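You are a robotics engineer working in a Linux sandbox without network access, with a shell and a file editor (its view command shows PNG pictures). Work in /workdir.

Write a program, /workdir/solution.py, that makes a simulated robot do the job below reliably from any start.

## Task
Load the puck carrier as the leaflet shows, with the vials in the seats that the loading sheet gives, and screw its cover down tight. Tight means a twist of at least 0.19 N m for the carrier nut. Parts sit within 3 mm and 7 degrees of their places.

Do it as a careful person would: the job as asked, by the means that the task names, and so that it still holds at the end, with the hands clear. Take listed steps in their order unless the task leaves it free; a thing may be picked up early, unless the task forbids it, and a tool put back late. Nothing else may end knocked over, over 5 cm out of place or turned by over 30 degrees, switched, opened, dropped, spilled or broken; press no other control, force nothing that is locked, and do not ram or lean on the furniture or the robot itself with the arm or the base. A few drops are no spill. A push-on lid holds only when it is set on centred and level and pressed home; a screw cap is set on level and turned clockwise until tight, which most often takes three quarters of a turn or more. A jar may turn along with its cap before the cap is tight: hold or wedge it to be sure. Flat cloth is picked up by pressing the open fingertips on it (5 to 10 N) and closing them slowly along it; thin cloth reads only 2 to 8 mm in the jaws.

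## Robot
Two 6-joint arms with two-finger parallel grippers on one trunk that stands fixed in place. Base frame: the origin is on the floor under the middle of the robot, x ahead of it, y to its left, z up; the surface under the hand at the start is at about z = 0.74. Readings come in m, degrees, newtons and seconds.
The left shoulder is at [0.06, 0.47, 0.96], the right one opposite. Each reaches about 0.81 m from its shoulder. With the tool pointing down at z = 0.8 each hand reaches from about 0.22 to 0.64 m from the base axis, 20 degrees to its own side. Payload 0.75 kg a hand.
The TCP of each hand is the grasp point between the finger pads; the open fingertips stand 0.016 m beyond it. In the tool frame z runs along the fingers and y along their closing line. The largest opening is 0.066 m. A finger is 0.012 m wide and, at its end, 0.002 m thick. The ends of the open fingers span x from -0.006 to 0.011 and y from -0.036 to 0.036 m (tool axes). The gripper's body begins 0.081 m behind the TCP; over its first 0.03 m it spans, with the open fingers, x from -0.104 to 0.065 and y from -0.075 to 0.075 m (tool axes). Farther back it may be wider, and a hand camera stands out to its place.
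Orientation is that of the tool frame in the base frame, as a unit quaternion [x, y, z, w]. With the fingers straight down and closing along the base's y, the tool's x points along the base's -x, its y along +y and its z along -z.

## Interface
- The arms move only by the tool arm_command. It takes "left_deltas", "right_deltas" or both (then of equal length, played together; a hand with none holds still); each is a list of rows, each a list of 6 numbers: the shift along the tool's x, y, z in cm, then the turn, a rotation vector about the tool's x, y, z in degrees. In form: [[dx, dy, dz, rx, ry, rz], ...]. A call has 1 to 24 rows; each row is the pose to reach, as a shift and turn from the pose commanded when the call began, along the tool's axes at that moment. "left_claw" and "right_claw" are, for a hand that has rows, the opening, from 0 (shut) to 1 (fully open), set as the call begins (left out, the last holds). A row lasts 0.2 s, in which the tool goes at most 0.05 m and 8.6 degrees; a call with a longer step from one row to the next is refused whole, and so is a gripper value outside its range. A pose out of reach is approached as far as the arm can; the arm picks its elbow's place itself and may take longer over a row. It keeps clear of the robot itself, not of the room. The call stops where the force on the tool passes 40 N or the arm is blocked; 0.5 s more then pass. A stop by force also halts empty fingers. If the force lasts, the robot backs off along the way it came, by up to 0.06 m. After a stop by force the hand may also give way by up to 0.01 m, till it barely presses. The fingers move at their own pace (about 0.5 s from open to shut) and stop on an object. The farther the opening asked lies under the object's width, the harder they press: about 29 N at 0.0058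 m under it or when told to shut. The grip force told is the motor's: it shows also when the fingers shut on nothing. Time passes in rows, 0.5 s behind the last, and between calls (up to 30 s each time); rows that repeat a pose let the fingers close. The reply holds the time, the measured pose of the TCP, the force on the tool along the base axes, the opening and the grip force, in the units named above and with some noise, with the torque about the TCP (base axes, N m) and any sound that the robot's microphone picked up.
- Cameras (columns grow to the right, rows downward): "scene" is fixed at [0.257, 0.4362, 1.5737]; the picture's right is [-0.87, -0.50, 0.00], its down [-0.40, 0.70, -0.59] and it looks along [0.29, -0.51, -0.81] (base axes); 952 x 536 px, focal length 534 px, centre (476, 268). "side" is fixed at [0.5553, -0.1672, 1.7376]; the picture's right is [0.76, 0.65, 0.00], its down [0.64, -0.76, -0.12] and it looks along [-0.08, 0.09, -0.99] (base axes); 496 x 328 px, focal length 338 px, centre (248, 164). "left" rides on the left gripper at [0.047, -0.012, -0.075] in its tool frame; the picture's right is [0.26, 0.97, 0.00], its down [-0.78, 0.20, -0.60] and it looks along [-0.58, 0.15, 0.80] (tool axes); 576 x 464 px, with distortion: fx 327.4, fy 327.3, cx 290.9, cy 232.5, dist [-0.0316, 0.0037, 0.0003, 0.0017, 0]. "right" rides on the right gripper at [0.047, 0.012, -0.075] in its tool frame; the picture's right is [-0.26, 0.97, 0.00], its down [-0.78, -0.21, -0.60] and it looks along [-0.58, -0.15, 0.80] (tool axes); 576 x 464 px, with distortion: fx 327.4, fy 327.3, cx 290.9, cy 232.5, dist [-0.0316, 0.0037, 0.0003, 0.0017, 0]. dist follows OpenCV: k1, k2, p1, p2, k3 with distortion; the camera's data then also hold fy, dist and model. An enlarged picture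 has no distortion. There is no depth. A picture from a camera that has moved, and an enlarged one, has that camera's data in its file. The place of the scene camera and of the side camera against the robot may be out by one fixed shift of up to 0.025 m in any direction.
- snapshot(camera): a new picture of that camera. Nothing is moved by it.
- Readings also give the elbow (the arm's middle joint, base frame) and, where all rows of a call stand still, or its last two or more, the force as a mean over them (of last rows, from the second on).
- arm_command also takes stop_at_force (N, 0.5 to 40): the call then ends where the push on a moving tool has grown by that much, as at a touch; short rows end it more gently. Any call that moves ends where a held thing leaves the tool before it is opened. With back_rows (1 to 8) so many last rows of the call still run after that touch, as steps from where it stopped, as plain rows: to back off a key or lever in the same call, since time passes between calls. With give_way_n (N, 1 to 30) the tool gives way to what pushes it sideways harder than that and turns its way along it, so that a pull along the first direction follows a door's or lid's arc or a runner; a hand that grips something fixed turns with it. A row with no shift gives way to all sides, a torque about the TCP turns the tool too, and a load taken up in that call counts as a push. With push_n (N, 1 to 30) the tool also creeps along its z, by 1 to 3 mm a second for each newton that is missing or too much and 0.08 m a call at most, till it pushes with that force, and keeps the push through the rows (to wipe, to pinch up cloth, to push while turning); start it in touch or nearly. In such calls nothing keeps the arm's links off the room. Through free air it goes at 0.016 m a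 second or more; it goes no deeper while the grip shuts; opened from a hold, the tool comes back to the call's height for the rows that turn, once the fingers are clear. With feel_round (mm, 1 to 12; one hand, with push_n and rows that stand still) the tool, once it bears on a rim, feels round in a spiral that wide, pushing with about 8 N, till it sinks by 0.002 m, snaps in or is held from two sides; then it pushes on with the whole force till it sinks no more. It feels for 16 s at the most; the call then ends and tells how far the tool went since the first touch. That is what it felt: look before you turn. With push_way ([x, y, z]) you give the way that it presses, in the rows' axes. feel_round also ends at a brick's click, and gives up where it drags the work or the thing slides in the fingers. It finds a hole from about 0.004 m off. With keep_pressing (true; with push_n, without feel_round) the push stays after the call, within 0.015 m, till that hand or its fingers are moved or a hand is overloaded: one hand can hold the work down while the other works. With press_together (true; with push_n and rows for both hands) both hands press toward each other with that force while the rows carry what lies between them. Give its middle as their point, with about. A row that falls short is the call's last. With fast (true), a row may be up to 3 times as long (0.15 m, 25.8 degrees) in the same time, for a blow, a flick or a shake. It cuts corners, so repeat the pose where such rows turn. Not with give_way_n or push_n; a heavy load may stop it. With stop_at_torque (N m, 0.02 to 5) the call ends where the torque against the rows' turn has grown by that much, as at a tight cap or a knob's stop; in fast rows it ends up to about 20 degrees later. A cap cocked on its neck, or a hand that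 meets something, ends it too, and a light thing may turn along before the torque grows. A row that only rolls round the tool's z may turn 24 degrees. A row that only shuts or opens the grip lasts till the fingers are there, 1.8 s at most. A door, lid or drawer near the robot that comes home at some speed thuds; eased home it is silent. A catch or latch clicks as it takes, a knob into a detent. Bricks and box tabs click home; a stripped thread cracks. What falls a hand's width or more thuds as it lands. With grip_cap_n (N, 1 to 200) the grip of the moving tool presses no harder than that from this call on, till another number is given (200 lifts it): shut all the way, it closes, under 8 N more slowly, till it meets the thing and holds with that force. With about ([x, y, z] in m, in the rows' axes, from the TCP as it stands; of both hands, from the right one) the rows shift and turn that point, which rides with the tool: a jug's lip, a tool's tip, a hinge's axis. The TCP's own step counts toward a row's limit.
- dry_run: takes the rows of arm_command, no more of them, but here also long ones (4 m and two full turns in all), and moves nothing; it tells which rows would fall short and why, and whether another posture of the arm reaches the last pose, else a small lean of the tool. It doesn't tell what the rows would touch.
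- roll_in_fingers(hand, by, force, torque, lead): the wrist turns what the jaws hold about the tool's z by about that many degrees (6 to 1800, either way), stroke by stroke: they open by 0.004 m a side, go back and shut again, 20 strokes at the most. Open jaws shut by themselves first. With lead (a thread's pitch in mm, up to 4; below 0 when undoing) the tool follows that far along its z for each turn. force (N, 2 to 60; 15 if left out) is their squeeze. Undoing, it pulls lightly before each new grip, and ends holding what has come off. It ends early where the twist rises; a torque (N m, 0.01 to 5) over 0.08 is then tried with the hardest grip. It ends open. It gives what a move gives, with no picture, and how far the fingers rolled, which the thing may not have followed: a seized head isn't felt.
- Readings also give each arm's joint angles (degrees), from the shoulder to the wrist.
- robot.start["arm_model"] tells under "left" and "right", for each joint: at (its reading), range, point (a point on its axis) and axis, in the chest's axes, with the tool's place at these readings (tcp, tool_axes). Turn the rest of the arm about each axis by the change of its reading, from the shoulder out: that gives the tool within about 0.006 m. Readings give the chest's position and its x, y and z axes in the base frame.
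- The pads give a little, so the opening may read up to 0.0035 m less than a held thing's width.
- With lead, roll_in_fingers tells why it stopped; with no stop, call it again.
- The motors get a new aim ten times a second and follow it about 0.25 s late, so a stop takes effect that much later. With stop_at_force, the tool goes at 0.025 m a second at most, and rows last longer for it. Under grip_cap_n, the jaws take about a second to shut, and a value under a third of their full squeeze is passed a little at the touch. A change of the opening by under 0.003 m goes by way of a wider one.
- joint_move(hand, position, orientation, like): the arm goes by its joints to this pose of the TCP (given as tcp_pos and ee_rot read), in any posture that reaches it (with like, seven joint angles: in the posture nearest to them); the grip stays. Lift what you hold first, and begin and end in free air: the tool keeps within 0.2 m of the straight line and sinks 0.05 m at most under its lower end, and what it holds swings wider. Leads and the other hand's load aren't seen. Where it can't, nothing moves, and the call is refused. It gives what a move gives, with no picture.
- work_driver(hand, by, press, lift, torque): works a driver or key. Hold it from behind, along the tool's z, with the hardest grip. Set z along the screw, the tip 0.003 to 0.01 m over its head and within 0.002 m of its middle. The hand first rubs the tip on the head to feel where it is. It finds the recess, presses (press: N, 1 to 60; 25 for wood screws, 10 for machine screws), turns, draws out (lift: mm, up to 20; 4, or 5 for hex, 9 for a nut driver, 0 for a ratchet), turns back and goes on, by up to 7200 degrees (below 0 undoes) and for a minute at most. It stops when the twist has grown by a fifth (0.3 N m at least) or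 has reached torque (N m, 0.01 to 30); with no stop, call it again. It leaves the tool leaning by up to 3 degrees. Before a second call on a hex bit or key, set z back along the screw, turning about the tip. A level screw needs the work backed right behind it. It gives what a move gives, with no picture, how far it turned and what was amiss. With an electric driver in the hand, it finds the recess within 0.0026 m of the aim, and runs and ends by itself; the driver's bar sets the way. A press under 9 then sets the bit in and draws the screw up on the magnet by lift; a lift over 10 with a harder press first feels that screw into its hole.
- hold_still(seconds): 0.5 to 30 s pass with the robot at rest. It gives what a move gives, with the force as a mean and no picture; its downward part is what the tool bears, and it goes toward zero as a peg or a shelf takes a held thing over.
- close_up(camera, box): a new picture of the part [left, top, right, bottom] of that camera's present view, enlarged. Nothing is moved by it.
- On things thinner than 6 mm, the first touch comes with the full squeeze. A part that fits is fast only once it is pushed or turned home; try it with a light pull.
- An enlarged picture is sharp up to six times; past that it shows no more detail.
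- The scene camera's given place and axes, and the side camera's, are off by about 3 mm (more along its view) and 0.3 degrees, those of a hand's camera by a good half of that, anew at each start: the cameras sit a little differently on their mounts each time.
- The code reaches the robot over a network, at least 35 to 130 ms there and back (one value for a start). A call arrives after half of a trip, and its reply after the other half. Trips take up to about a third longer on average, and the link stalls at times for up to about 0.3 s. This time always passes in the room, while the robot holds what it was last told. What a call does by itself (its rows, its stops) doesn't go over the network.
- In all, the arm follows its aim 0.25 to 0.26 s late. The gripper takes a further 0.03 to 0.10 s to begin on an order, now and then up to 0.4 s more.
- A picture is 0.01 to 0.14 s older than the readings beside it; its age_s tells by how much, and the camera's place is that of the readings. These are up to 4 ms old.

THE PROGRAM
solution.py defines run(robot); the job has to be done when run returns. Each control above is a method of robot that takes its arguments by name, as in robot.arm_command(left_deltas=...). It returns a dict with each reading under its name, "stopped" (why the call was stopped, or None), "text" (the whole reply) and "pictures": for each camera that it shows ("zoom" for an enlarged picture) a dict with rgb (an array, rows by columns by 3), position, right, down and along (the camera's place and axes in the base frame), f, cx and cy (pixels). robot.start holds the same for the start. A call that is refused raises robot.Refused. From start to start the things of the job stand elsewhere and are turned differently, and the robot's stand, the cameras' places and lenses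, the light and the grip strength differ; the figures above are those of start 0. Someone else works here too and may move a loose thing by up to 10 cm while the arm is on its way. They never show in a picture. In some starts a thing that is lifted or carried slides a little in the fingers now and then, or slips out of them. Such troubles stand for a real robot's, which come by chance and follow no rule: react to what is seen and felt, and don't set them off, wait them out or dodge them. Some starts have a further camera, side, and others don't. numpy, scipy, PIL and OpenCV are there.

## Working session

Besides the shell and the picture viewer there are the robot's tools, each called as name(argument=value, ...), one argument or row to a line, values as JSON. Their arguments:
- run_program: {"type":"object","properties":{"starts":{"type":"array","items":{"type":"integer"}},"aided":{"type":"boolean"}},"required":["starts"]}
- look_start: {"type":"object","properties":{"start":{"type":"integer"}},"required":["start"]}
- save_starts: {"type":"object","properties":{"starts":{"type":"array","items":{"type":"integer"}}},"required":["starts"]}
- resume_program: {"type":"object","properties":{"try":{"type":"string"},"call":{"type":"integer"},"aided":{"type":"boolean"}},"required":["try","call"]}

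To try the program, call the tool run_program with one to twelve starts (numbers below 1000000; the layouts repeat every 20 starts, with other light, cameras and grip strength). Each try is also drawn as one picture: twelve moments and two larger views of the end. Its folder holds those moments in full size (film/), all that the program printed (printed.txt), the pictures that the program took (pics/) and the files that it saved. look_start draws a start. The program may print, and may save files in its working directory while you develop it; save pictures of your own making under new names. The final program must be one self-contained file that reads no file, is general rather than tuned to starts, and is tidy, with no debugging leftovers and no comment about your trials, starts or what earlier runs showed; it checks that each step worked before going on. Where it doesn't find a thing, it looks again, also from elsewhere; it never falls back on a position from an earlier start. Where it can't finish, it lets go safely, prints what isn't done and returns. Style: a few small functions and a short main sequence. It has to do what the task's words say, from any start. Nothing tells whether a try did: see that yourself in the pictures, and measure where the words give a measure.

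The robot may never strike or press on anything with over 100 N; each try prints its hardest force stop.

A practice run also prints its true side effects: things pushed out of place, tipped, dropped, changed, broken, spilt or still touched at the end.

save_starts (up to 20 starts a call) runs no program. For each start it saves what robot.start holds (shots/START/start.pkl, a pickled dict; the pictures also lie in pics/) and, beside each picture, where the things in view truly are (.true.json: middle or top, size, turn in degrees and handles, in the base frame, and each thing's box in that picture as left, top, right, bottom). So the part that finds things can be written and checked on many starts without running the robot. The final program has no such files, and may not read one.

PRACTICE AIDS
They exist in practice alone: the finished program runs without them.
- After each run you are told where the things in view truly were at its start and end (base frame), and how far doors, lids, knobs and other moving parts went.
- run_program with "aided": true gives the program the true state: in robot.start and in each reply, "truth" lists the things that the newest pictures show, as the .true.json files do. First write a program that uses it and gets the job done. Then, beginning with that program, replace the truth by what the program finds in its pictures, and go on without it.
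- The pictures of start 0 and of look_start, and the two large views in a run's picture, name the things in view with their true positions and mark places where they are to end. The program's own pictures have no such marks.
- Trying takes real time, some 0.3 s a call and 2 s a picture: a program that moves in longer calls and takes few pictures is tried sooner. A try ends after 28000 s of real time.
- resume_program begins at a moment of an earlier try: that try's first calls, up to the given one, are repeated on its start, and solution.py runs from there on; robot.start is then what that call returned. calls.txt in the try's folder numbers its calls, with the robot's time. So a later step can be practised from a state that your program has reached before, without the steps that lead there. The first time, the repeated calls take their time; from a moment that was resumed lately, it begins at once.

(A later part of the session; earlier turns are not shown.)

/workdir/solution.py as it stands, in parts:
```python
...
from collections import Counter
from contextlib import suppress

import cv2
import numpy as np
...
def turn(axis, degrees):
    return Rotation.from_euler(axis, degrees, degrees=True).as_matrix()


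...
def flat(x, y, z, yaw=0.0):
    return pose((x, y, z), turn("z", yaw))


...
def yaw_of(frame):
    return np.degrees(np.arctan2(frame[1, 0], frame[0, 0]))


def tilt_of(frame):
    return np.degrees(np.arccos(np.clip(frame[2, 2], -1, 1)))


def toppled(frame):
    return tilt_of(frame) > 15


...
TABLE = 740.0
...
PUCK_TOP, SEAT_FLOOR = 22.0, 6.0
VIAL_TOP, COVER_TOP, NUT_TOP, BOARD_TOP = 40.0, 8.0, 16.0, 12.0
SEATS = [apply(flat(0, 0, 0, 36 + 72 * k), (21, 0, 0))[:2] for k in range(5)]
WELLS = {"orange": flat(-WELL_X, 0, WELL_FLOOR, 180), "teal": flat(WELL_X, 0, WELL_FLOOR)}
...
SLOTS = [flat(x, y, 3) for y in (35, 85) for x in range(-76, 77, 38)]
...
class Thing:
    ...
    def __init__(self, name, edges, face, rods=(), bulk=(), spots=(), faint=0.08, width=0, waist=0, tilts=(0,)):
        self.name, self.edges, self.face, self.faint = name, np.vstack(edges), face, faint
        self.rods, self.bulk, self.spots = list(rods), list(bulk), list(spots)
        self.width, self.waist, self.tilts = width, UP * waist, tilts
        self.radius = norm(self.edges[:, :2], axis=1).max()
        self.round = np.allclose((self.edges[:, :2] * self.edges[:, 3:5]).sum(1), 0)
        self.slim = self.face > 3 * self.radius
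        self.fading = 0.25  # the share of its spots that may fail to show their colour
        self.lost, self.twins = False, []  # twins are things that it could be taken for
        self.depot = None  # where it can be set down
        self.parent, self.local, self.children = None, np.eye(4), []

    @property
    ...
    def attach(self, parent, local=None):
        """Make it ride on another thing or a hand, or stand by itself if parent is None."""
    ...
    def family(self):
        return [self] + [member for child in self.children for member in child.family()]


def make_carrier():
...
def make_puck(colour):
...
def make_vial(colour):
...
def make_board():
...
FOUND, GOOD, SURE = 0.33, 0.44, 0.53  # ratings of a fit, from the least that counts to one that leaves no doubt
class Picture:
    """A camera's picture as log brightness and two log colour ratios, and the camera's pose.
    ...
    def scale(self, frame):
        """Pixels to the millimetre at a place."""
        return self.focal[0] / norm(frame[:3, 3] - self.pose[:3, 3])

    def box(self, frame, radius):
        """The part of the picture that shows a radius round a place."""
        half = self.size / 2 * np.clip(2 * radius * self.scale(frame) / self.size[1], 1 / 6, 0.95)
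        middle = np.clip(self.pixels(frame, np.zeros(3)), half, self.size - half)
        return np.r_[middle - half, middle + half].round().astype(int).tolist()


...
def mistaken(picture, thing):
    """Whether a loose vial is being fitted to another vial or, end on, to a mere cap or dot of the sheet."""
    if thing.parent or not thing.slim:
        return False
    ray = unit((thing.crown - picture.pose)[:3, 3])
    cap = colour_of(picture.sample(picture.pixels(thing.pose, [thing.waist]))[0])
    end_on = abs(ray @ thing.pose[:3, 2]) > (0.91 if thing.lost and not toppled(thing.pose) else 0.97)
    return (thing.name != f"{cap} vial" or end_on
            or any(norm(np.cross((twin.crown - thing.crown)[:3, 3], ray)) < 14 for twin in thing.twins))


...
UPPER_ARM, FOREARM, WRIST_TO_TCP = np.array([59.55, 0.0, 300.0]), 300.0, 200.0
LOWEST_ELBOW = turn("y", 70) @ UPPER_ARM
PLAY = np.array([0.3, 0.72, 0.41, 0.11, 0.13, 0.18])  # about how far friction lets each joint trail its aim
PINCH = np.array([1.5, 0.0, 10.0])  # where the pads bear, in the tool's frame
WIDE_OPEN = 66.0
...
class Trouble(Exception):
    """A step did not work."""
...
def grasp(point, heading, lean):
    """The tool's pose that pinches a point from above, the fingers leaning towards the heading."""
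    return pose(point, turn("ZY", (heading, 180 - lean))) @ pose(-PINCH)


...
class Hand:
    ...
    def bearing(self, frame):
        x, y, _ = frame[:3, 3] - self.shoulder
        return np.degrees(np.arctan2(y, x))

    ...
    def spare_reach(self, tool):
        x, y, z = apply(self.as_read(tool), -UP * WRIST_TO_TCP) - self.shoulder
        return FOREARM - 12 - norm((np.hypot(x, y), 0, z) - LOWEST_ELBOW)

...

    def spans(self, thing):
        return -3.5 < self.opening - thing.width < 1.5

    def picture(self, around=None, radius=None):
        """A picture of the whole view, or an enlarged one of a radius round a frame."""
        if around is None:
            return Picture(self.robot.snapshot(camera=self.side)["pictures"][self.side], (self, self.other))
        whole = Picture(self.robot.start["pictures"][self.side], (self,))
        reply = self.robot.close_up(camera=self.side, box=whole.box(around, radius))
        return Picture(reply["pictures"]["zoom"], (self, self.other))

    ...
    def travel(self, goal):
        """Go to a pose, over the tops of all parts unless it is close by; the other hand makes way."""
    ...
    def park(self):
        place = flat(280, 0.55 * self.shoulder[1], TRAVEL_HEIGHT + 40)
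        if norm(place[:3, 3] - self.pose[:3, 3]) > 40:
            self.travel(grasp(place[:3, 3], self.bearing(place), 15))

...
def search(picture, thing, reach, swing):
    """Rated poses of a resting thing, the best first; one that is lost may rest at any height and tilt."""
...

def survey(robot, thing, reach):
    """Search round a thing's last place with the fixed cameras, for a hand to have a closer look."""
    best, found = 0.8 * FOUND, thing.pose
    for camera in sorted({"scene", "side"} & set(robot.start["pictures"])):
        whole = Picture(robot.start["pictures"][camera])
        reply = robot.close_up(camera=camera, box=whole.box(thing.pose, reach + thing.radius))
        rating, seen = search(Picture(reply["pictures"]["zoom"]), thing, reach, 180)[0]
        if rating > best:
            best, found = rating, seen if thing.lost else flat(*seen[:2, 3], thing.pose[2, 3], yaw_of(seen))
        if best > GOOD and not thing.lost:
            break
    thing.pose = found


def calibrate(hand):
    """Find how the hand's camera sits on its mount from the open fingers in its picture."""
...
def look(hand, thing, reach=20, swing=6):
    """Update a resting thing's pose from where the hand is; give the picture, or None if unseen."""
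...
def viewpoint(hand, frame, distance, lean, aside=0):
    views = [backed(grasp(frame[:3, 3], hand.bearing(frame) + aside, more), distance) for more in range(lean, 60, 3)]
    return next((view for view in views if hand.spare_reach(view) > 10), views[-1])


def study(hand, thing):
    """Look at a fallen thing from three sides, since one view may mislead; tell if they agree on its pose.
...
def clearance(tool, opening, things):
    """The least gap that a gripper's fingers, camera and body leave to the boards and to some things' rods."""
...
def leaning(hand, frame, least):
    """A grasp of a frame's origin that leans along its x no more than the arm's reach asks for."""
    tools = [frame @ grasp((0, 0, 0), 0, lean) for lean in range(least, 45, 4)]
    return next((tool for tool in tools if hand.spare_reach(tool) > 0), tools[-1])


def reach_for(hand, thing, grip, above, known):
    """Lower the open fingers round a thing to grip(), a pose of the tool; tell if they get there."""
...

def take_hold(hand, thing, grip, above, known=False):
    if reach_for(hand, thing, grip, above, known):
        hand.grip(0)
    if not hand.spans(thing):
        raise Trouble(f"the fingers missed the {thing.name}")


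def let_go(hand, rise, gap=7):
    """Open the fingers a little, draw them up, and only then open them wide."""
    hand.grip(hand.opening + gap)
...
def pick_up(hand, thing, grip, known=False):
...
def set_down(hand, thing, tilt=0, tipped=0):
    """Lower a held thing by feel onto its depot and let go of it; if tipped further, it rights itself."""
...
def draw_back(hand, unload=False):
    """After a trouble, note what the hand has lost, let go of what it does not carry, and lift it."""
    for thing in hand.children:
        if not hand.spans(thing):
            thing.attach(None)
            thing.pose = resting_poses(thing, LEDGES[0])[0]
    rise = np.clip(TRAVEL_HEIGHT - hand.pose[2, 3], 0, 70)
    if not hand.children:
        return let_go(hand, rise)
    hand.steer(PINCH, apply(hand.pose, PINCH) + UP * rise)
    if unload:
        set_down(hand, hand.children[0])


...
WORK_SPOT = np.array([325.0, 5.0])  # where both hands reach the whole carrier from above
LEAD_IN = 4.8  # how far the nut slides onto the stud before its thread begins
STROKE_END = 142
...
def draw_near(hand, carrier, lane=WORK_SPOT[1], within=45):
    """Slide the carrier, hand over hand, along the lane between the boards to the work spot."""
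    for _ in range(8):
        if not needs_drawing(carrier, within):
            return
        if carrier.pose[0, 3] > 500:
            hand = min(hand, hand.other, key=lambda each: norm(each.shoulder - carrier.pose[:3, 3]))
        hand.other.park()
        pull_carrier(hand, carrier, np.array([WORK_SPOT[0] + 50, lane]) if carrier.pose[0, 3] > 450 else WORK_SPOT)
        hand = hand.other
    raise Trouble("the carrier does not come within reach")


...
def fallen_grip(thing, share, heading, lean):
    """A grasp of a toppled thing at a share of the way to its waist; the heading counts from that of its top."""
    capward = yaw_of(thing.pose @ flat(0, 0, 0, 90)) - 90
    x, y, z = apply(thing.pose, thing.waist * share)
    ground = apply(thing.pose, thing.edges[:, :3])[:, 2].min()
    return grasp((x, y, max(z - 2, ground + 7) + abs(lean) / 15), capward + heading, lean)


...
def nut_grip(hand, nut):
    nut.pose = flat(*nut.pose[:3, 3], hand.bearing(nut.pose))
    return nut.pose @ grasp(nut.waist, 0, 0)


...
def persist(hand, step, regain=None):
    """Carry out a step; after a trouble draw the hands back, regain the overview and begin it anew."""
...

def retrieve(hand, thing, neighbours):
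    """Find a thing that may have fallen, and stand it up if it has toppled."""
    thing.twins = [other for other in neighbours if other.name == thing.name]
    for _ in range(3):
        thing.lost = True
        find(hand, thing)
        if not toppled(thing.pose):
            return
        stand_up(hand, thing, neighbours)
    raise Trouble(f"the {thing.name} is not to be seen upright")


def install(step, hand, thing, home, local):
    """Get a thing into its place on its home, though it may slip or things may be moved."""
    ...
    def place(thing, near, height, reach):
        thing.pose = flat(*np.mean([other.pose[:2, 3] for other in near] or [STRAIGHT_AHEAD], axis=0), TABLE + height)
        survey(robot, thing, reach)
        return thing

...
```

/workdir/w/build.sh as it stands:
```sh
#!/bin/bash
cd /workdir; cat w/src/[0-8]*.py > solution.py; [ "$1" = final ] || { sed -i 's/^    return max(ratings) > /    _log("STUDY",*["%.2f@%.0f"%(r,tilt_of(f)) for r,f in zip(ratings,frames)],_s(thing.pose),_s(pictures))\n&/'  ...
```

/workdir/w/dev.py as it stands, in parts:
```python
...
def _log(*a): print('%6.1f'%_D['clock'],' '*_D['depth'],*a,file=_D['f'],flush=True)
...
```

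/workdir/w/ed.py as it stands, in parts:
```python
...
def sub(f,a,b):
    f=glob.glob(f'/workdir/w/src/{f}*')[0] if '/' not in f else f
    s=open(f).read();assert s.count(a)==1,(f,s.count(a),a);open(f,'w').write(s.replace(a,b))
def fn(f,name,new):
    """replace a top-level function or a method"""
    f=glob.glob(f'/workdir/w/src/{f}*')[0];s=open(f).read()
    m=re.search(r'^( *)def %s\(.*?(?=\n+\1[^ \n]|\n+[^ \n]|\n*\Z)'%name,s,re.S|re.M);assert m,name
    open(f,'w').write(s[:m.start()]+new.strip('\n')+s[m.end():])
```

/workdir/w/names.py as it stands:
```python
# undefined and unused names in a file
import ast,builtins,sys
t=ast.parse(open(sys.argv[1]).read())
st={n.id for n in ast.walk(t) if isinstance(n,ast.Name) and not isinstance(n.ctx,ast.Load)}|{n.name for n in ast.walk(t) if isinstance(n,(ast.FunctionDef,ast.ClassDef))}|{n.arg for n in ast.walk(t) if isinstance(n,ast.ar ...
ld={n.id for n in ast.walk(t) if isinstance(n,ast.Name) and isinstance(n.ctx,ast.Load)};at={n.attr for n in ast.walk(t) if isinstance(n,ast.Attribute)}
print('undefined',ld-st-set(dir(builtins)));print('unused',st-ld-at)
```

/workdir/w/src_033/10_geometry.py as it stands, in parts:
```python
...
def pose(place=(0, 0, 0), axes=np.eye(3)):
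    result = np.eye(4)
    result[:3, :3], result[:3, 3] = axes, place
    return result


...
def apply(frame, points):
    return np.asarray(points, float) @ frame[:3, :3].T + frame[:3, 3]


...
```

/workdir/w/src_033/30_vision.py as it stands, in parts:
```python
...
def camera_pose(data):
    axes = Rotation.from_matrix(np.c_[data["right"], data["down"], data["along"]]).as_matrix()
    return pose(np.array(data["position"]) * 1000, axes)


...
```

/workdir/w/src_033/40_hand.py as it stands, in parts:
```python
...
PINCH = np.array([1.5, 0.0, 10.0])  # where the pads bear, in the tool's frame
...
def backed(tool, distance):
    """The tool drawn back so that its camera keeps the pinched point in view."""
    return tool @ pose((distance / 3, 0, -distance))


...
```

```bash
cd /workdir && cat w/dev.py; cat w/x_rec2.py; cat w/ed.py; cat w/mo.py; ls w/src
```

```text
# ================================================================ DEV
import os as _os, time as _time, pickle as _pickle, traceback as _tb
cv2.setNumThreads(1)
np.set_printoptions(precision=1,suppress=True,linewidth=250)
_D=dict(depth=0,clock=0,n=0,f=None,inloc=0,calls=[],k=0,robot=None)
def _log(*a): print('%6.1f'%_D['clock'],' '*_D['depth'],*a,file=_D['f'],flush=True)
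def _v(a): return '['+' '.join('%.1f'%x for x in np.ravel(a))+']'
def _s(a):
    if isinstance(a,Thing): return a.name
    if isinstance(a,Hand): return a.side
    if isinstance(a,Picture): return 'P%d'%a.id
    if isinstance(a,np.ndarray): return _v([*a[:3,3],yaw_of(a),tilt_of(a)]) if a.shape==(4,4) else _v(a)
    if isinstance(a,float): return '%.2f'%a
    if isinstance(a,(list,tuple)): return '('+','.join(map(_s,a))+')'
    return '' if callable(a) else str(a)[:30]
_STEPS='install load_puck load_vial fit_cover set_nut screw_down recover regain'.split()
def _trace(f,name):
    def g(*a,**k):
        _log(name,*map(_s,a),*(['@call',len(_D['calls']),_save(name,[x for x in a if not callable(x)],{})] if name in _STEPS else []));_D['depth']+=1
        try:
            r=f(*a,**k)
            if r is not None and not isinstance(r,Picture): _log('->',_s(r))
            return r
        except Exception as e:
            if not getattr(e,'logged',0): _log('!!',repr(e));e.logged=1
            raise
        finally: _D['depth']-=1
    return g
_pi=Picture.__init__
def _pinit(s,d,*a):
    _pi(s,d,*a);s.data=d;s.id=-1
    if not any(d is x for x in _D['robot'].start['pictures'].values()):
        _D['n']+=1;s.id=_D['n'];cv2.imwrite('raw/%03d.png'%s.id,d['rgb'][:,:,::-1])
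Picture.__init__=_pinit
def _flatten(o,memo):
    if isinstance(o,(Thing,Hand,Picture)):
        if id(o) not in memo:
            d=memo[id(o)]={'@':type(o).__name__}
            d.update({k:_flatten(v,memo) for k,v in vars(o).items() if k not in('robot','tone','data','ov')})
        return memo[id(o)]
    if isinstance(o,(list,tuple)): return type(o)(_flatten(x,memo) for x in o)
    return o
def _save(name,a,k):
    _D['k']+=1;_pickle.dump((name,_flatten(a,{}),k),open('raw/c%04d.pkl'%_D['k'],'wb'));return 'c%d'%_D['k']
def _draw(p,t,r,alone=False):
    if not hasattr(p,'ov'): p.ov={}
    p.ov[t.name]=(p.pixels(t.pose,outline(p,t,alone)[:,:3]),r)
    im=np.ascontiguousarray(p.data['rgb'][:,:,::-1]).copy()
    for i,(n,(Q,r)) in enumerate(p.ov.items()):
        c=[(0,255,0),(255,0,255),(0,0,255),(255,255,0)][i%4]
        for q in Q: cv2.circle(im,tuple(int(v) for v in q*16),10,c,-1,cv2.LINE_AA,4)
        cv2.putText(im,'%s %.2f'%(n,r),(4,im.shape[0]-8-18*i),0,.55,c,1,cv2.LINE_AA)
    cv2.imwrite('ov/%03d.jpg'%p.id,im)
_fit,_locate=fit,locate
def fit(ps,t,*a,**k):
    if _D['inloc']: return _fit(ps,t,*a,**k)
    c=_save('fit',(ps,t,*a),k);g=t.pose;r=_fit(ps,t,*a,**k)
    _log('fit',c,_s(ps),t.name,'r=%.2f'%r,'d',_v(step_of(inv(g)@t.pose)))
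    for p in ps: _draw(p,t,r,k.get('alone',False))
    return r
def locate(p,t,*a,**k):
    c=_save('locate',(p,t,*a),k);g=t.pose;_D['inloc']=1;t0=_time.process_time()
    r,F=_locate(p,t,*a,**k);_D['inloc']=0
    _log('locate',c,_s(p),t.name,a[:2],'r=%.2f'%r,_s(F),'d',_v(step_of(inv(g)@F)),'%.1fs'%(_time.process_time()-t0))
    t.pose=F;_draw(p,t,r);t.pose=g
    return r,F
for _n in 'study retrieve back_in_slot get_through offset sits draw_back set_down install stand_by ease_in set_nut tighten pull_carrier regain survey calibrate find approach read_board take_hold let_go pick_up sight line_up lower put_in leave draw_near load_puck load_vial fit_cover fit_nut screw_down seated recover stand_up find_vial feel_in give_up press_home check_load set_aside'.split():
    if _n in globals(): globals()[_n]=_trace(globals()[_n],_n)
for _n in('settle','move','push'): setattr(Hand,_n,_trace(getattr(Hand,_n),_n))
_st=Hand.steer
def _steer(s,p,t,*a,**k):
    w=t-apply(s.pose,p);r=_st(s,p,t,*a,**k);_log('steer',_v(w),'left',_v(r),'F',_v(_D['calls'][-1][2][s.side+'_wrist_force']),'w %.1f'%s.opening,'pl',*(s.play[:3]*100).round().astype(int));return r
Hand.steer=_steer
class _R:
    def __init__(s,r): s.r=r;s.start=r.start;s.Refused=r.Refused
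    def __getattr__(s,n):
        def f(**k):
            r=getattr(s.r,n)(**k);_D['clock']=r.get('clock',_D['clock'])
            _D['calls'].append((n,k,{a:b for a,b in r.items() if a!='pictures'}))
            extra=[l for l in r['text'].split('\n') if not l.startswith(('clock','left_','right_','chest','stops so far','left joints','right joints'))] if n not in('snapshot','close_up') else []
            if extra or r.get('stopped'): _log('TEXT',n,r.get('stopped'),extra)
            for h in('left','right'):
                if h+'_claw' in k: _log('claw call#%d'%len(_D['calls']),'%.1f -> %.1f'%(k[h+'_claw']*66,r[h+'_gripper_width']*1e3),r[h+'_gripper_force'])
            return r
        return f
_run=run
def run(robot):
    for d in('raw','ov'): _os.makedirs(d,exist_ok=True)
    _D['f']=open('log.txt','w');_D['robot']=robot
    try: _run(_R(robot))
    except Trouble as e: print("TROUBLE",e)
    except Exception: _log(_tb.format_exc()[-900:]);print(_tb.format_exc()[-200:])
    finally: _pickle.dump(_D['calls'],open('calls.pkl','wb'));_log('cpu',_time.process_time())
def _restore(robot,run,k):
    name,a,kw=_pickle.load(open(f'/workdir/runs/{run}/raw/c%04d.pkl'%k,'rb'));memo={}
    st=dict(robot.start);st['pictures']={}
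    for c in('left','right','scene','side'):
        try: r=robot.snapshot(camera=c);st['pictures'][c]=r['pictures'][c];st.update({x:y for x,y in r.items() if x!='pictures'})
        except robot.Refused: pass
    robot.start=st
    def un(o):
        if isinstance(o,dict) and '@' in o:
            if id(o) in memo or o['@']=='Picture': return memo.get(id(o))
            if o['@']=='Thing':
                w=o['name'].split();t=memo[id(o)]=globals()['make_'+w[-1]](*w[:1]*(w[-1] in('puck','vial')))
                for k in('parent','local','children','depot'): t.__dict__[k]=un(o[k])
                return t
            t=memo[id(o)]=Hand(robot,o['side'])
            for k in('skew','mount','trail','children','other'): t.__dict__[k]=un(o[k])
            return t
        if isinstance(o,(list,tuple)): return type(o)(un(x) for x in o)
        return o
    return un(a)
def load_carrier(robot,left,right):
    for hand in (left, right):
        hand.park();calibrate(hand)
    carrier, board, pucks, cover, nut = take_stock(robot)
    def cycle(hand,thing,grip,spoil,after):
        board_,slot=thing.parent,thing.local;nb=[o for o in thing.root().family()+[carrier] if o is not thing];first=[1]
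        def regain():
            last=thing.pose
            if hand.children or board_ and back_in_slot(hand,thing,board_,slot): return
            thing.attach(None);thing.pose=last;retrieve(hand,thing,nb)
        def step():
            if first:
                first.pop();spoil();_log('!! DROP',thing.name);hand.grip(hand.opening+8);hand.steer(PINCH,apply(hand.pose,PINCH)+UP*30);raise Trouble('test '+thing.name)
            pick_up(hand,thing,grip,known=True);after()
        persist(hand,step,regain)
    nut.depot=flat(380,150,TABLE,-90)
    def spoil():
        pick_up(left,nut,lambda:nut_grip(left,nut));left.settle(nut.local[:3,3],nut.pose[:3,3]+[3.5,2,-25],.7)
    0 and cycle(left,nut,lambda:nut_grip(left,nut),spoil,lambda:set_down(left,nut))
    left.park();read_board(right,board)
    vs=list(board.children)
    for i,(k,aside,shift) in enumerate([(0,0,0),(7,0,0),(2,0,0)]):
        vial=vs[k]
        def grip(aside=0):
            vial.pose = flat(*vial.pose[:3, 3], right.bearing(vial.pose)+aside)
            return leaning(right, vial.pose @ pose(vial.waist), 20)
        def spoil():
            if not shift:
                pick_up(right,vial,grip,known=True);return right.settle(vial.local[:3,3],vial.pose[:3,3]+[3,-3.5,0],.7)
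            take_hold(right,vial,lambda:grip(aside),28,True);vial.attach(right);p=apply(right.pose,PINCH)
            right.settle(PINCH,p+UP*6,1);right.steer(PINCH,p+UP*2+shift*vial.pose[:3,0],3)
        def after():
            vial.depot=flat(330,-200-40*i,TABLE,60);set_down(right,vial)
        cycle(right,vial,grip,spoil,after)
    yield 'pucks'
import glob,re
def sub(f,a,b):
    f=glob.glob(f'/workdir/w/src/{f}*')[0] if '/' not in f else f
    s=open(f).read();assert s.count(a)==1,(f,s.count(a),a);open(f,'w').write(s.replace(a,b))
def fn(f,name,new):
    """replace a top-level function or a method"""
    f=glob.glob(f'/workdir/w/src/{f}*')[0];s=open(f).read()
    m=re.search(r'^( *)def %s\(.*?(?=\n+\1[^ \n]|\n+[^ \n]|\n*\Z)'%name,s,re.S|re.M);assert m,name
    open(f,'w').write(s[:m.start()]+new.strip('\n')+s[m.end():])
import sys,cv2,numpy as np
# mo.py out cols width files...
out,cols,w=sys.argv[1],int(sys.argv[2]),int(sys.argv[3])
ims=[]
for f in sys.argv[4:]:
    im=cv2.imread(f)
    im=cv2.resize(im,(w,int(im.shape[0]*w/im.shape[1])),interpolation=cv2.INTER_AREA if w<im.shape[1] else cv2.INTER_CUBIC)
    cv2.putText(im,f.split('/')[-1][:-4],(4,16),0,0.55,(0,0,255),1,cv2.LINE_AA)
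    ims.append(im)
h=max(i.shape[0] for i in ims)
ims=[np.vstack([i,np.zeros((h-i.shape[0],w,3),np.uint8)]) for i in ims]
while len(ims)%cols: ims.append(np.zeros_like(ims[0]))
cv2.imwrite(out,np.vstack([np.hstack(ims[i:i+cols]) for i in range(0,len(ims),cols)]))
00_head.py
10_geometry.py
20_things.py
30_vision.py
40_hand.py
50_finding.py
60_handling.py
70_job.py
80_run.py
```

```bash
cd /workdir/runs/034_start93 && ls pics/*.png | sed 's/pics\///;s/.png//' | tr '\n' ' ' | fold -w 200 | tail -8; cat pics/749_right.json
```

```text
ht 251_right 262_right 264_right 267_right 268_zoom 271_right 272_zoom 276_right 277_zoom 289_right 290_zoom 296_right 297_zoom 299_right 301_right 312_right 314_right 317_right 318_zoom 324_right 325
_zoom 331_right 332_zoom 343_right 344_zoom 351_right 352_zoom 354_right 364_right 368_right 369_zoom 371_right 372_zoom 380_right 381_zoom 387_right 388_zoom 391_right 402_right 405_right 406_zoom 40
8_right 409_zoom 421_right 422_zoom 428_right 429_zoom 432_right 434_right 445_right 447_right 450_right 451_zoom 454_right 455_zoom 461_right 462_zoom 468_right 469_zoom 471_right 482_right 484_right
 487_right 488_zoom 490_right 491_zoom 499_right 500_zoom 506_right 507_zoom 509_right 511_right 529_right 532_right 533_right 534_zoom 536_right 537_zoom 539_right 540_zoom 543_right 545_right 547_ri
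ght 551_zoom 552_zoom 554_right 557_zoom 558_zoom 560_right 563_zoom 564_zoom 566_right 575_right 577_right 579_right 581_right 584_zoom 585_zoom 587_right 590_zoom 591_zoom 593_right 596_zoom 597_zoo
m 599_right 607_right 610_right 612_right 614_zoom 615_zoom 618_right 620_zoom 621_zoom 623_right 626_zoom 627_zoom 629_right 637_right 639_right 641_right 644_zoom 645_zoom 647_right 649_zoom 650_zoo
m 653_right 655_zoom 656_zoom 658_right 667_right 669_right 671_right 673_zoom 674_zoom 676_right 679_zoom 680_zoom 682_right 684_zoom 685_zoom 687_right 696_right 698_right 700_right 702_zoom 703_zoo
m 705_right 708_zoom 709_zoom 711_right 713_zoom 714_zoom 716_right 718_right 720_right 722_right 737_right 739_right 741_right 743_right 745_right 747_right 749_right {"position": [0.5135, -0.1413, 0.9162], "right": [-0.3565, 0.9307, 0.0814], "down": [0.5679, 0.1467, 0.8099], "along": [0.742, 0.335, -0.5808], "f": 327.4, "cx": 290.9, "cy": 232.5, "fy": 327.3, "dist": [-0.0316, 0.0037, 0.0003, 0.0017, 0], "model": "radial", "age_s": 0.104}
```

```bash
cd /workdir/runs/034_start93/pics && python3 /workdir/w/mo.py /tmp/m1.png 4 400 511_right.png 529_right.png 543_right.png 547_right.png 551_zoom.png 552_zoom.png 554_right.png 560_right.png 563_zoom.png 564_zoom.png 566_right.png 713_zoom.png 714_zoom.png 716_right.png 722_right.png 749_right.png
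```

```text
(no output)
```

View /tmp/m1.png

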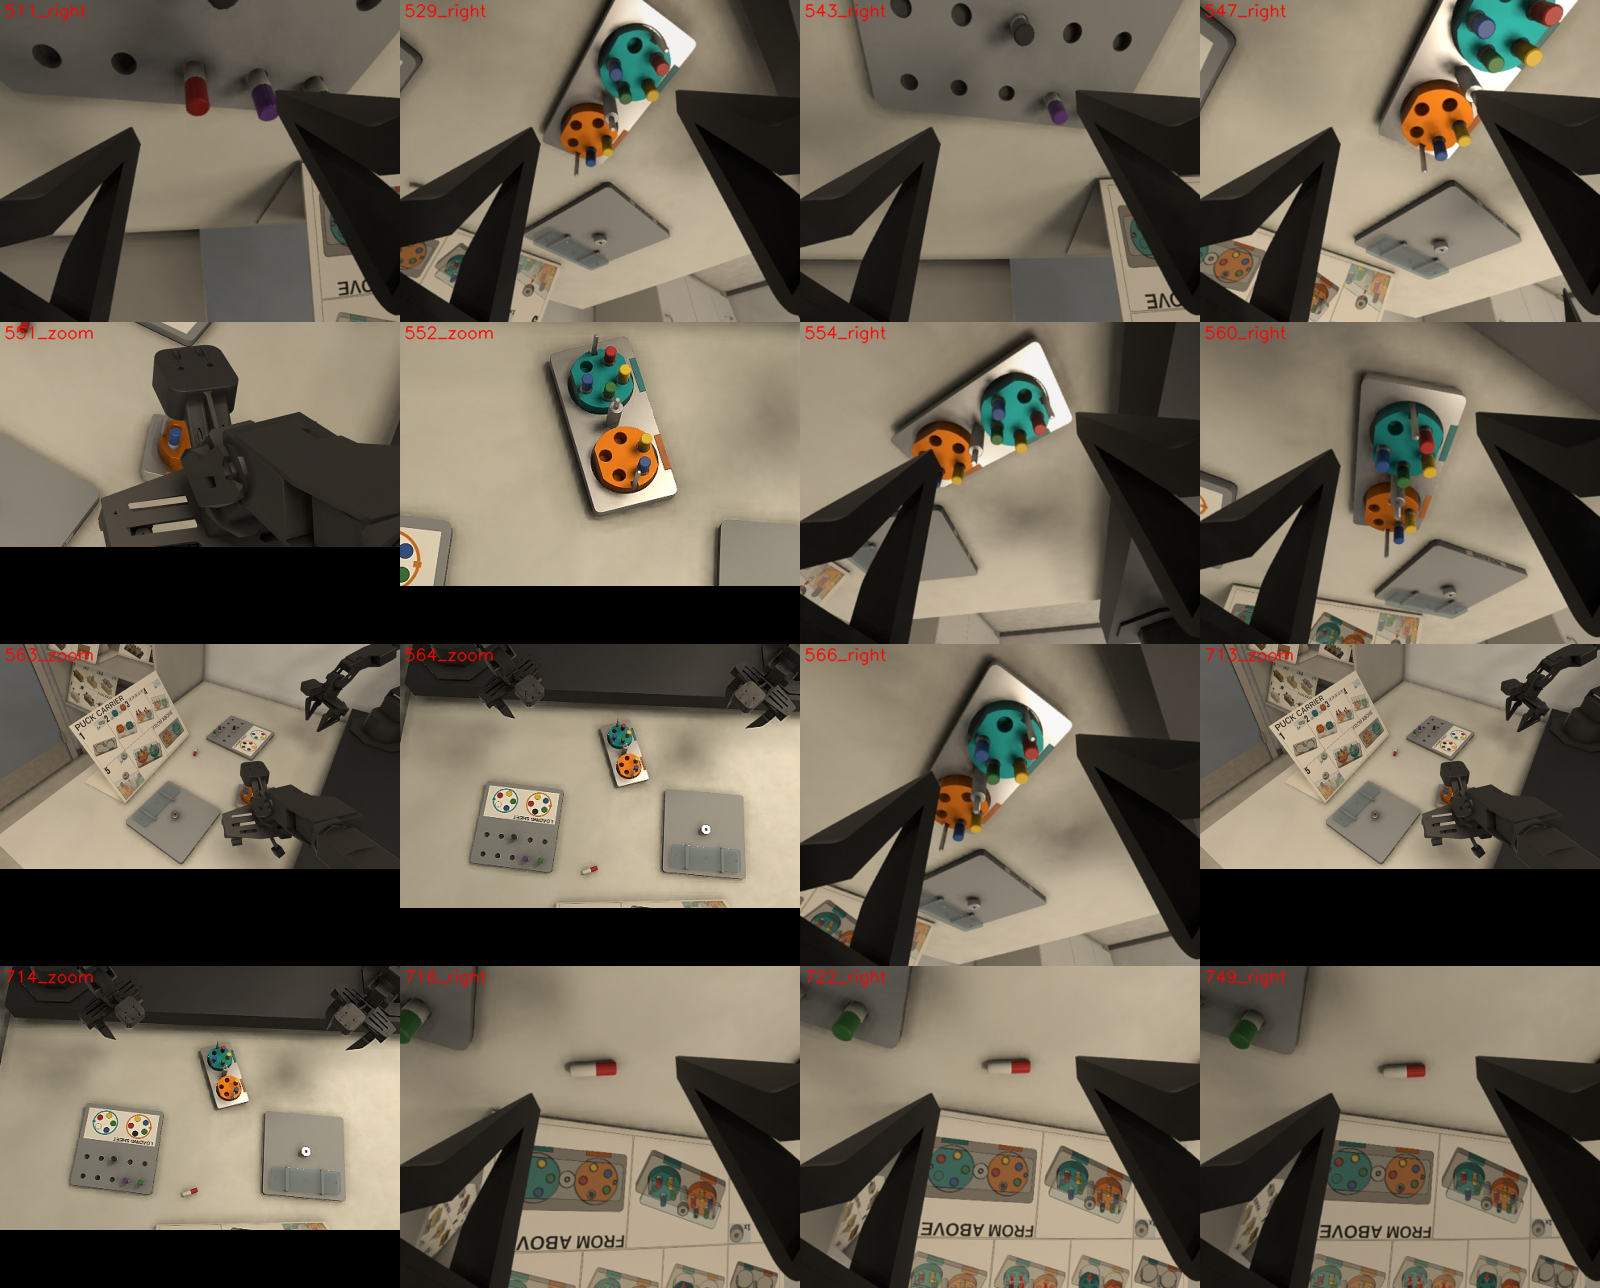

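```bash
cd /workdir && cat > /tmp/t1.py <<'E'
import sys,json,cv2,numpy as np,time
sys.path.insert(0,'/workdir')
import solution as S
from solution import *
np.set_printoptions(precision=1,suppress=True,linewidth=200)
def load(n,run='034_start93'):
    d=json.load(open(f'/workdir/runs/{run}/pics/{n}.json'));d['rgb']=cv2.imread(f'/workdir/runs/{run}/pics/{n}.png')[:,:,::-1].copy();return d
if __name__=='__main__':
  for n in ['563_zoom','564_zoom','596_zoom','597_zoom','713_zoom','714_zoom']:
    d=load(n);p=Picture(d);v=make_vial('red');v.lost=True;v.pose=flat(335,0,746)
    tw=make_vial('red');tw.pose=flat(255,-8,758);v.twins=[tw]
    t=time.time();r=search(p,v,400,180)
    print(n,d['rgb'].shape,'%.2f px/mm'%p.scale(flat(640,-82,746)),'%.1fs'%(time.time()-t))
    for a,F in r[:5]: print('   %.2f'%a,F[:3,3],'%.0f'%tilt_of(F))
    v.pose=flat(640,-82,746);r=search(p,v,60,180)
    print('   near: %.2f'%r[0][0],r[0][1][:3,3],'%.0f'%tilt_of(r[0][1]))
E
python3 /tmp/t1.py
```

```text
563_zoom (536, 952, 3) 0.60 px/mm 8.0s
   0.42 [645.5 -78.1 746.5] 90
   0.39 [635.3 -60.  763.8] 90
   0.36 [ 443.4 -120.3  809.5] 90
   0.34 [623.3 -40.9 782.9] 90
   0.28 [616.  -28.6 742. ] 0
   near: 0.41 [650.4 -82.9 739.6] 90
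564_zoom (328, 496, 3) 0.48 px/mm 3.7s
   0.48 [654.5 -95.3 784.3] 90
   0.42 [ 444.8 -352.5  748.6] 90
   0.40 [ 449.4 -347.8  766.3] 90
   0.38 [ 456.5 -223.4  787.5] 90
   0.00 [335.   0. 746.] 0
   near: 0.54 [650.8 -95.3 735.5] 90
596_zoom (536, 952, 3) 0.60 px/mm 8.0s
   0.42 [644.1 -75.9 748.9] 90
   0.38 [635.3 -60.  763.8] 90
   0.36 [ 443.4 -120.3  809.5] 90
   0.35 [623.3 -40.9 782.9] 90
   0.25 [615.4 -27.6 740.5] 0
   near: 0.40 [650.4 -82.9 739.5] 90
597_zoom (328, 496, 3) 0.48 px/mm 3.4s
   0.48 [657.  -96.6 810.7] 90
   0.42 [ 444.8 -352.5  748.8] 90
   0.40 [ 448.6 -348.5  763.5] 90
   0.38 [ 456.2 -223.6  786.3] 90
   0.00 [335.   0. 746.] 0
   near: 0.54 [650.9 -95.3 735.6] 90
713_zoom (536, 952, 3) 0.60 px/mm 6.9s
   0.42 [640.9 -80.9 746.2] 90
   0.38 [632.3 -61.8 766. ] 90
   0.36 [ 443.5 -120.5  809.2] 90
   0.35 [623.3 -41.  782.9] 90
   0.26 [615.8 -28.4 740.7] 0
   near: 0.41 [641.6 -79.1 748. ] 90
714_zoom (328, 496, 3) 0.48 px/mm 3.4s
   0.46 [656.  -95.7 800. ] 90
   0.42 [ 444.8 -352.5  748.8] 90
   0.40 [ 448.7 -348.5  763.6] 90
   0.38 [ 456.5 -223.3  787.6] 90
   0.00 [335.   0. 746.] 0
   near: 0.54 [650.9 -95.3 736. ] 90
```

```bash
cd /workdir && cat > /tmp/t2.py <<'E'
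from t1 import *
M=pose((47,12,-75),Rotation.from_matrix(np.c_[[-0.26, 0.97, 0.00],[-0.78, -0.21, -0.60],[-0.58, -0.15, 0.80]]).as_matrix())
for n in [547,554,560,566,581,587,593,599,612,618,623,629,641,647,653,658,671,676,682,687,700,705,711,716,718,720,722]:
    T=camera_pose(load('%d_right'%n))@inv(M)
    print(n,apply(backed(T,-103),PINCH))
E
cd /tmp && python3 t2.py
```

```text
547 [363.9 -10.5 774.1]
554 [277.3  -8.4 798.3]
560 [258.3  -8.1 762.4]
566 [269.5  -2.8 777.1]
581 [267.2  -2.9 772.2]
587 [271.5 -10.1 792. ]
593 [271.6  -9.8 779.3]
599 [266.9  -2.8 777.9]
612 [264.1  -3.4 770.7]
618 [270.4  -8.1 791.5]
623 [269.6  -6.6 778.8]
629 [276.7  -4.1 792. ]
641 [273.7  -4.4 785.8]
647 [261.3  -5.8 766.4]
653 [266.4  -5.9 772.1]
658 [273.7  -4.2 794.1]
671 [274.9  -4.8 785.9]
676 [269.6  -3.9 787.6]
682 [262.4  -6.7 763.9]
687 [266.1  -3.9 775.6]
700 [266.3  -4.9 772.5]
705 [267.4  -6.7 783.1]
711 [265.4  -5.8 770.1]
716 [639.8 -59.1 749. ]
718 [634.8 -80.8 767.4]
720 [623.1 -62.  752.3]
722 [636.5 -75.9 762.7]
```

```bash
cd /workdir/w && cat > /tmp/e1.py <<'E'
import sys;sys.path.insert(0,'/workdir/w')
from ed import *
sub('00','from contextlib import suppress\n','from contextlib import suppress\nfrom copy import copy\n')
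sub('20','''        self.depot = None  # where it can be set down
''','''        self.depot = None  # where it can be set down
        self.misses = []  # poses of the tool in which the fingers failed to get it
''')
sub('30','''    return (thing.name != f"{cap} vial" or end_on
            or any(norm(np.cross((twin.crown - thing.crown)[:3, 3], ray)) < 14 for twin in thing.twins))''',
'''    doubt = 14 if picture.hands else 40  # the place of a fixed camera is less well known
    return (thing.name != f"{cap} vial" or end_on
            or any(norm(np.cross((twin.crown - thing.crown)[:3, 3], ray)) < doubt for twin in thing.twins))''')
sub('40','''    def spans(self, thing):''','''    def or_nearer(self, frame):
        """This hand or, for a place beyond its easy reach, whichever is nearer."""
        return min(self, self.other, key=lambda hand: max(norm(frame[:2, 3] - hand.shoulder[:2]), EASY_REACH))

    def spans(self, thing):''')
sub('40','''LOWEST_ELBOW = turn("y", 70) @ UPPER_ARM
''','''LOWEST_ELBOW = turn("y", 70) @ UPPER_ARM
EASY_REACH = 640.0
''')
fn('50','survey','''
def survey(robot, thing, reach):
    """Poses round a thing's last one in which the fixed cameras seem to show it, the likeliest first."""
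    rated, leads = [], []
    for camera in sorted({"scene", "side"} & set(robot.start["pictures"])):
        whole = Picture(robot.start["pictures"][camera])
        reply = robot.close_up(camera=camera, box=whole.box(thing.pose, reach + thing.radius))
        rated += search(Picture(reply["pictures"]["zoom"]), thing, reach, 180)
        if rated[0][0] > GOOD and not thing.lost:
            break
    for rating, seen in sorted(rated, key=lambda result: -result[0]):
        if rating > 0.8 * FOUND and all(norm((seen - lead)[:2, 3]) > 70 for lead in leads):
            leads.append(seen if thing.lost else flat(*seen[:2, 3], thing.pose[2, 3], yaw_of(seen)))
    return leads[:3] or [thing.pose]
''')
fn('50','find','''
def check_place(hand, thing, aside):
    """Tell whether a thing is near where it is thought to be, by looking from well above."""
    lost = thing.lost
    hand.travel(viewpoint(hand, thing.crown, 100 + 0.5 * thing.radius, 5, aside))
    if not lost and look(hand, thing, 40, 12):
        return True
    return look(hand, thing, 120, 180) and (not (lost and thing.round) or study(hand, thing))


def find(hand, thing):
    """Look for a resting thing at its last place, from other sides and where the fixed cameras suggest."""
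    last, lost = thing.pose, thing.lost
    for aside, reach in ((0, 0), (25, 130), (-25, 250), (0, 400)):
        if reach:
            hand.park()
            hand.other.park()
        for lead in survey(hand.robot, thing, reach) if reach else [last]:
            thing.pose = lead
            if check_place(hand.or_nearer(lead) if lost else hand, thing, aside):
                return
            thing.pose, thing.lost = last, lost
    raise Trouble(f"the {thing.name} is not to be seen")
''')
sub('80','        survey(robot, thing, reach)\n','        thing.pose = survey(robot, thing, reach)[0]\n')
fn('60','take_hold','''
def take_hold(hand, thing, grip, above, known=False):
    if reach_for(hand, thing, grip, above, known):
        hand.grip(0)
    if not hand.spans(thing):
        thing.misses.append(hand.pose)
        raise Trouble(f"the fingers missed the {thing.name}")
    thing.misses.clear()
''')
sub('60','''    if unload:
        set_down(hand, hand.children[0])''','''    tilt = 90 * round(tilt_of(hand.children[0].pose) / 90)
    if unload or tilt:
        set_down(hand, hand.children[0], tilt)''')
sub('70','''            hand = min(hand, hand.other, key=lambda each: norm(each.shoulder - carrier.pose[:3, 3]))''','''            hand = hand.or_nearer(carrier.pose)''')
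sub('70','''LEAD_IN = 4.8''','''LAY_BY = flat(520, -20, TABLE)  # between the boards, where the left hand can leave a vial for the right
LEAD_IN = 4.8''')
fn('70','stand_up','''
def can_right(thing, tool):
    """Whether a thing could be stood on its depot in this hold."""
    return clearance(thing.depot @ inv(thing.pose) @ tool, 0, []) > 8


def best_hold(hand, thing, neighbours, least_lean):
    """The share, heading and lean for taking a fallen thing; a lying vial may also be taken end to end."""
    def merit(hold):
        tool, endwise = fallen_grip(thing, *hold), hold[1] % 180
        room = clearance(tool, (VIAL_TOP if endwise else thing.width) + 16, neighbours)
        swing, missed = abs(hand.swing(tool)), sum(abs(tool[:3, 1] @ miss[:3, 1]) for miss in thing.misses)
        return (min(room, 4) + min(hand.spare_reach(tool) - 5, 0) + min(120 - swing, 0) - swing / 40
                + tilt_of(tool) / 10 + (-3 if endwise else 6 * can_right(thing, tool)) - 12 * missed)

    ways = [(1, 0), (1, 180)]
    if thing.slim and tilt_of(thing.pose) > 60:
        ways = [*itertools.product((0.6, 1, 0.2), (0, 180)), (0.6, 90), (0.6, 270)]
    return max(((*way, lean) for way in ways for lean in range(least_lean, 45, 4)), key=merit)


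def fetch(hand, vial, hold, place):
    """Move a lying vial to a place where it is easier to get at."""
    held, heading = copy(vial), hold[1]
    held.width = VIAL_TOP if heading % 180 else vial.width
    held.depot = flat(*place[:3, 3], hand.bearing(place) - heading)
    pick_up(hand, held, lambda: fallen_grip(held, *hold), known=True)
    set_down(hand, held, 90)
    vial.pose = held.pose


def stand_up(hand, thing, neighbours):
    """Set a fallen thing upright on its depot, if need be hold by hold; one that is hard to get at is only fetched."""
    inverted, tipped = tilt_of(thing.pose) > 135, 0 if thing.slim else 10
    if inverted or not toppled(thing.pose):
        thing.pose = pose(thing.pose[:3, 3], turn("yz", (180 * inverted, hand.bearing(thing.pose))))
    if thing.slim and hand.or_nearer(thing.pose) is hand.other:
        return fetch(hand.other, thing, best_hold(hand.other, thing, neighbours, 32), LAY_BY)
    _, heading, lean = hold = best_hold(hand, thing, neighbours, -24)
    if thing.slim and (heading % 180 or lean > 32):
        return fetch(hand, thing, hold, thing.depot)
    pick_up(hand, thing, lambda: fallen_grip(thing, *hold), known=True)
    if not can_right(thing, hand.pose):
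        for tilt in (180, 90) if inverted else (90,):
            set_down(hand, thing, tilt, tipped * (inverted and tilt == 90))
            pick_up(hand, thing, lambda: fallen_grip(thing, 0.95, 0, -38), known=True)
    thing.local = thing.local @ flat(0, 0, 0, 180 * (thing.local[1, 1] < 0))
    set_down(hand, thing, tipped=tipped)
''')
fn('80','retrieve','''
def retrieve(hand, thing, neighbours):
    """Find a thing that may have fallen, and get it to stand upright within the hand's reach."""
    thing.twins = [other for other in neighbours if other.name == thing.name]
    for _ in range(5):
        thing.lost = True
        find(hand, thing)
        if not toppled(thing.pose) and (thing.name != "nut" or hand.spare_reach(nut_grip(hand, thing)) > 0):
            return
        stand_up(hand, thing, neighbours)
    raise Trouble(f"the {thing.name} is not to be seen upright")
''')
E
python3 /tmp/e1.py && cd /workdir && w/build.sh final && python3 w/names.py solution.py; awk 'length>120' solution.py
cat > w/x_far.py <<'E'
_run2=run
def run(robot):
    st=dict(robot.start);st['pictures']={}
    for c in('left','right','scene','side'):
        try: r=robot.snapshot(camera=c);st['pictures'][c]=r['pictures'][c];st.update({x:y for x,y in r.items() if x!='pictures'})
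        except robot.Refused: pass
    robot.start=st;_run2(robot)
def load_carrier(robot,left,right):
    for hand in (left, right):
        hand.park();calibrate(hand)
    carrier,board=make_carrier(),make_board();carrier.pose=flat(317,-2,TABLE,-163);board.pose=flat(532,-275,TABLE,-94)
    pucks={c:make_puck(c) for c in WELLS}
    for c in WELLS: pucks[c].attach(carrier,WELLS[c])
    for c,x,y,p in[('yellow',274,7,'teal'),('blue',287,-31,'teal'),('green',294,-8,'teal'),('red',255,-8,'teal'),('blue',373,28,'orange'),('yellow',348,29,'orange')]:
        v=make_vial(c);s=min(SEATS,key=lambda s:norm(apply(pucks[p].pose,(*s,0))[:2]-(x,y)));v.attach(pucks[p],flat(*s,SEAT_FLOOR))
    for c,x,y in[('green',623,-206),('black',567,-278),('purple',620,-243)]:
        v=make_vial(c);v.attach(board,min(SLOTS,key=lambda s:norm((board.pose@s)[:2,3]-(x,y))));v.depot=board.pose @ flat(0, -50, BOARD_TOP, 180)
    find(right,carrier)
    red=make_vial('red');red.pose=flat(364,-10,746);red.depot=v.depot
    nb=board.family()+carrier.family()
    persist(right,lambda:retrieve(right,red,nb))
    install(load_vial,right,red,pucks['orange'],flat(*SEATS[2],SEAT_FLOOR))
    print('red done')
    vial=board.children[0];nb=[o for o in board.family()+carrier.family() if o is not vial]
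    def grip():
        vial.pose = flat(*vial.pose[:3, 3], right.bearing(vial.pose))
        return leaning(right, vial.pose @ pose(vial.waist), 20)
    pick_up(right,vial,grip,known=True)
    left.park();p=flat(470,45,TABLE+50);right.travel(grasp(p[:3,3],right.bearing(p)+15,44))
    _log('!! DROP');right.grip(30);draw_back(right)
    persist(right,lambda:retrieve(right,vial,nb))
    print('green done')
    yield 'pucks'
E
w/build.sh; cat w/x_far.py >> solution.py; sed -n 519,527p runs/034_start93/calls.txt
```

```text
undefined set()
unused {'run', '_', '__init__'}
519 810.1 s arm_command
520 810.8 s arm_command
521 811.6 s arm_command
522 812.3 s arm_command
523 813.1 s arm_command
524 813.8 s arm_command
525 815.4 s arm_command
526 815.4 s snapshot
527 820.3 s arm_command
```

resume_program(
  try="034_start93",
  call=514,
)

```text
start 93: the program ran to its end; ended at 1110 s after 167 calls; force stops 0; side effects: none; picture: runs/035_start93/film.png
truly, at the start (base frame, m): puck carrier middle [0.543, -0.033, 0.779], turned -93.0 degrees; orange vial puck middle [0.467, 0.154, 0.763], turned 82.0 degrees; teal vial puck middle [0.472, 0.274, 0.763], turned -86.0 degrees; red sample vial middle [0.617, -0.281, 0.763], turned 86.0 degrees; yellow sample vial middle [0.573, -0.202, 0.763], turned 86.0 degrees; blue sample vial middle [0.562, -0.353, 0.763], turned 86.0 degrees; green sample vial middle [0.623, -0.205, 0.763], turned 86.0 degrees; black sample vial middle [0.568, -0.277, 0.763], turned 86.0 degrees; green sample vial middle [0.565, -0.315, 0.763], turned 86.0 degrees; blue sample vial middle [0.612, -0.357, 0.763], turned 86.0 degrees; red sample vial middle [0.57, -0.239, 0.763], turned 86.0 degrees; yellow sample vial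 middle [0.615, -0.319, 0.763], turned 86.0 degrees; carrier cover middle [0.598, 0.208, 0.763], turned -92.0 degrees; carrier nut middle [0.525, 0.212, 0.76], turned 88.0 degrees; vial board middle [0.533, -0.275, 0.746], turned -94.0 degrees; puck board middle [0.53, 0.211, 0.75], turned -92.0 degrees
truly, at the end (base frame, m): puck carrier middle [0.317, -0.002, 0.779], turned -163.0 degrees; orange vial puck middle [0.36, 0.011, 0.763], turned 17.0 degrees; teal vial puck middle [0.275, -0.015, 0.763], turned -162.0 degrees; red sample vial middle [0.488, -0.283, 0.758], turned 33.0 degrees; yellow sample vial middle [0.274, 0.007, 0.778], turned 62.0 degrees; blue sample vial middle [0.287, -0.031, 0.778], turned 134.0 degrees; green sample vial middle [0.623, -0.206, 0.763], turned 86.0 degrees; black sample vial middle [0.567, -0.278, 0.763], turned 86.0 degrees; green sample vial middle [0.294, -0.008, 0.778], turned 132.0 degrees; blue sample vial middle [0.373, 0.028, 0.778], turned 93.0 degrees; red sample vial middle [0.255, -0.008, 0.778], turned 118.0 degrees; yellow sample vial middle [0.348, 0.029, 0.778], turned 120.0 degrees; carrier cover middle [0.598, 0.208, 0.763], turned -92.0 degrees; carrier nut middle [0.525, 0.212, 0.76], turned 88.0 degrees; vial board middle [0.532, -0.275, 0.746], turned -94.0 degrees; purple sample vial middle [0.62, -0.244, 0.763], turned 86.0 degrees
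Trouble: the right arm does not get where it is sent.
Trouble: the right arm does not get where it is sent.
Trouble: the right arm does not get where it is sent.
Trouble: the right arm does not get where it is sent.
Trouble: the right arm does not get where it is sent.
Trouble: the right arm does not get where it is sent.
Trouble: the right arm does not get where it is sent.
Trouble: the right arm does not get where it is sent.
Giving up, since a step fails again and again. Not done: pucks, vials, cover, nut.
```

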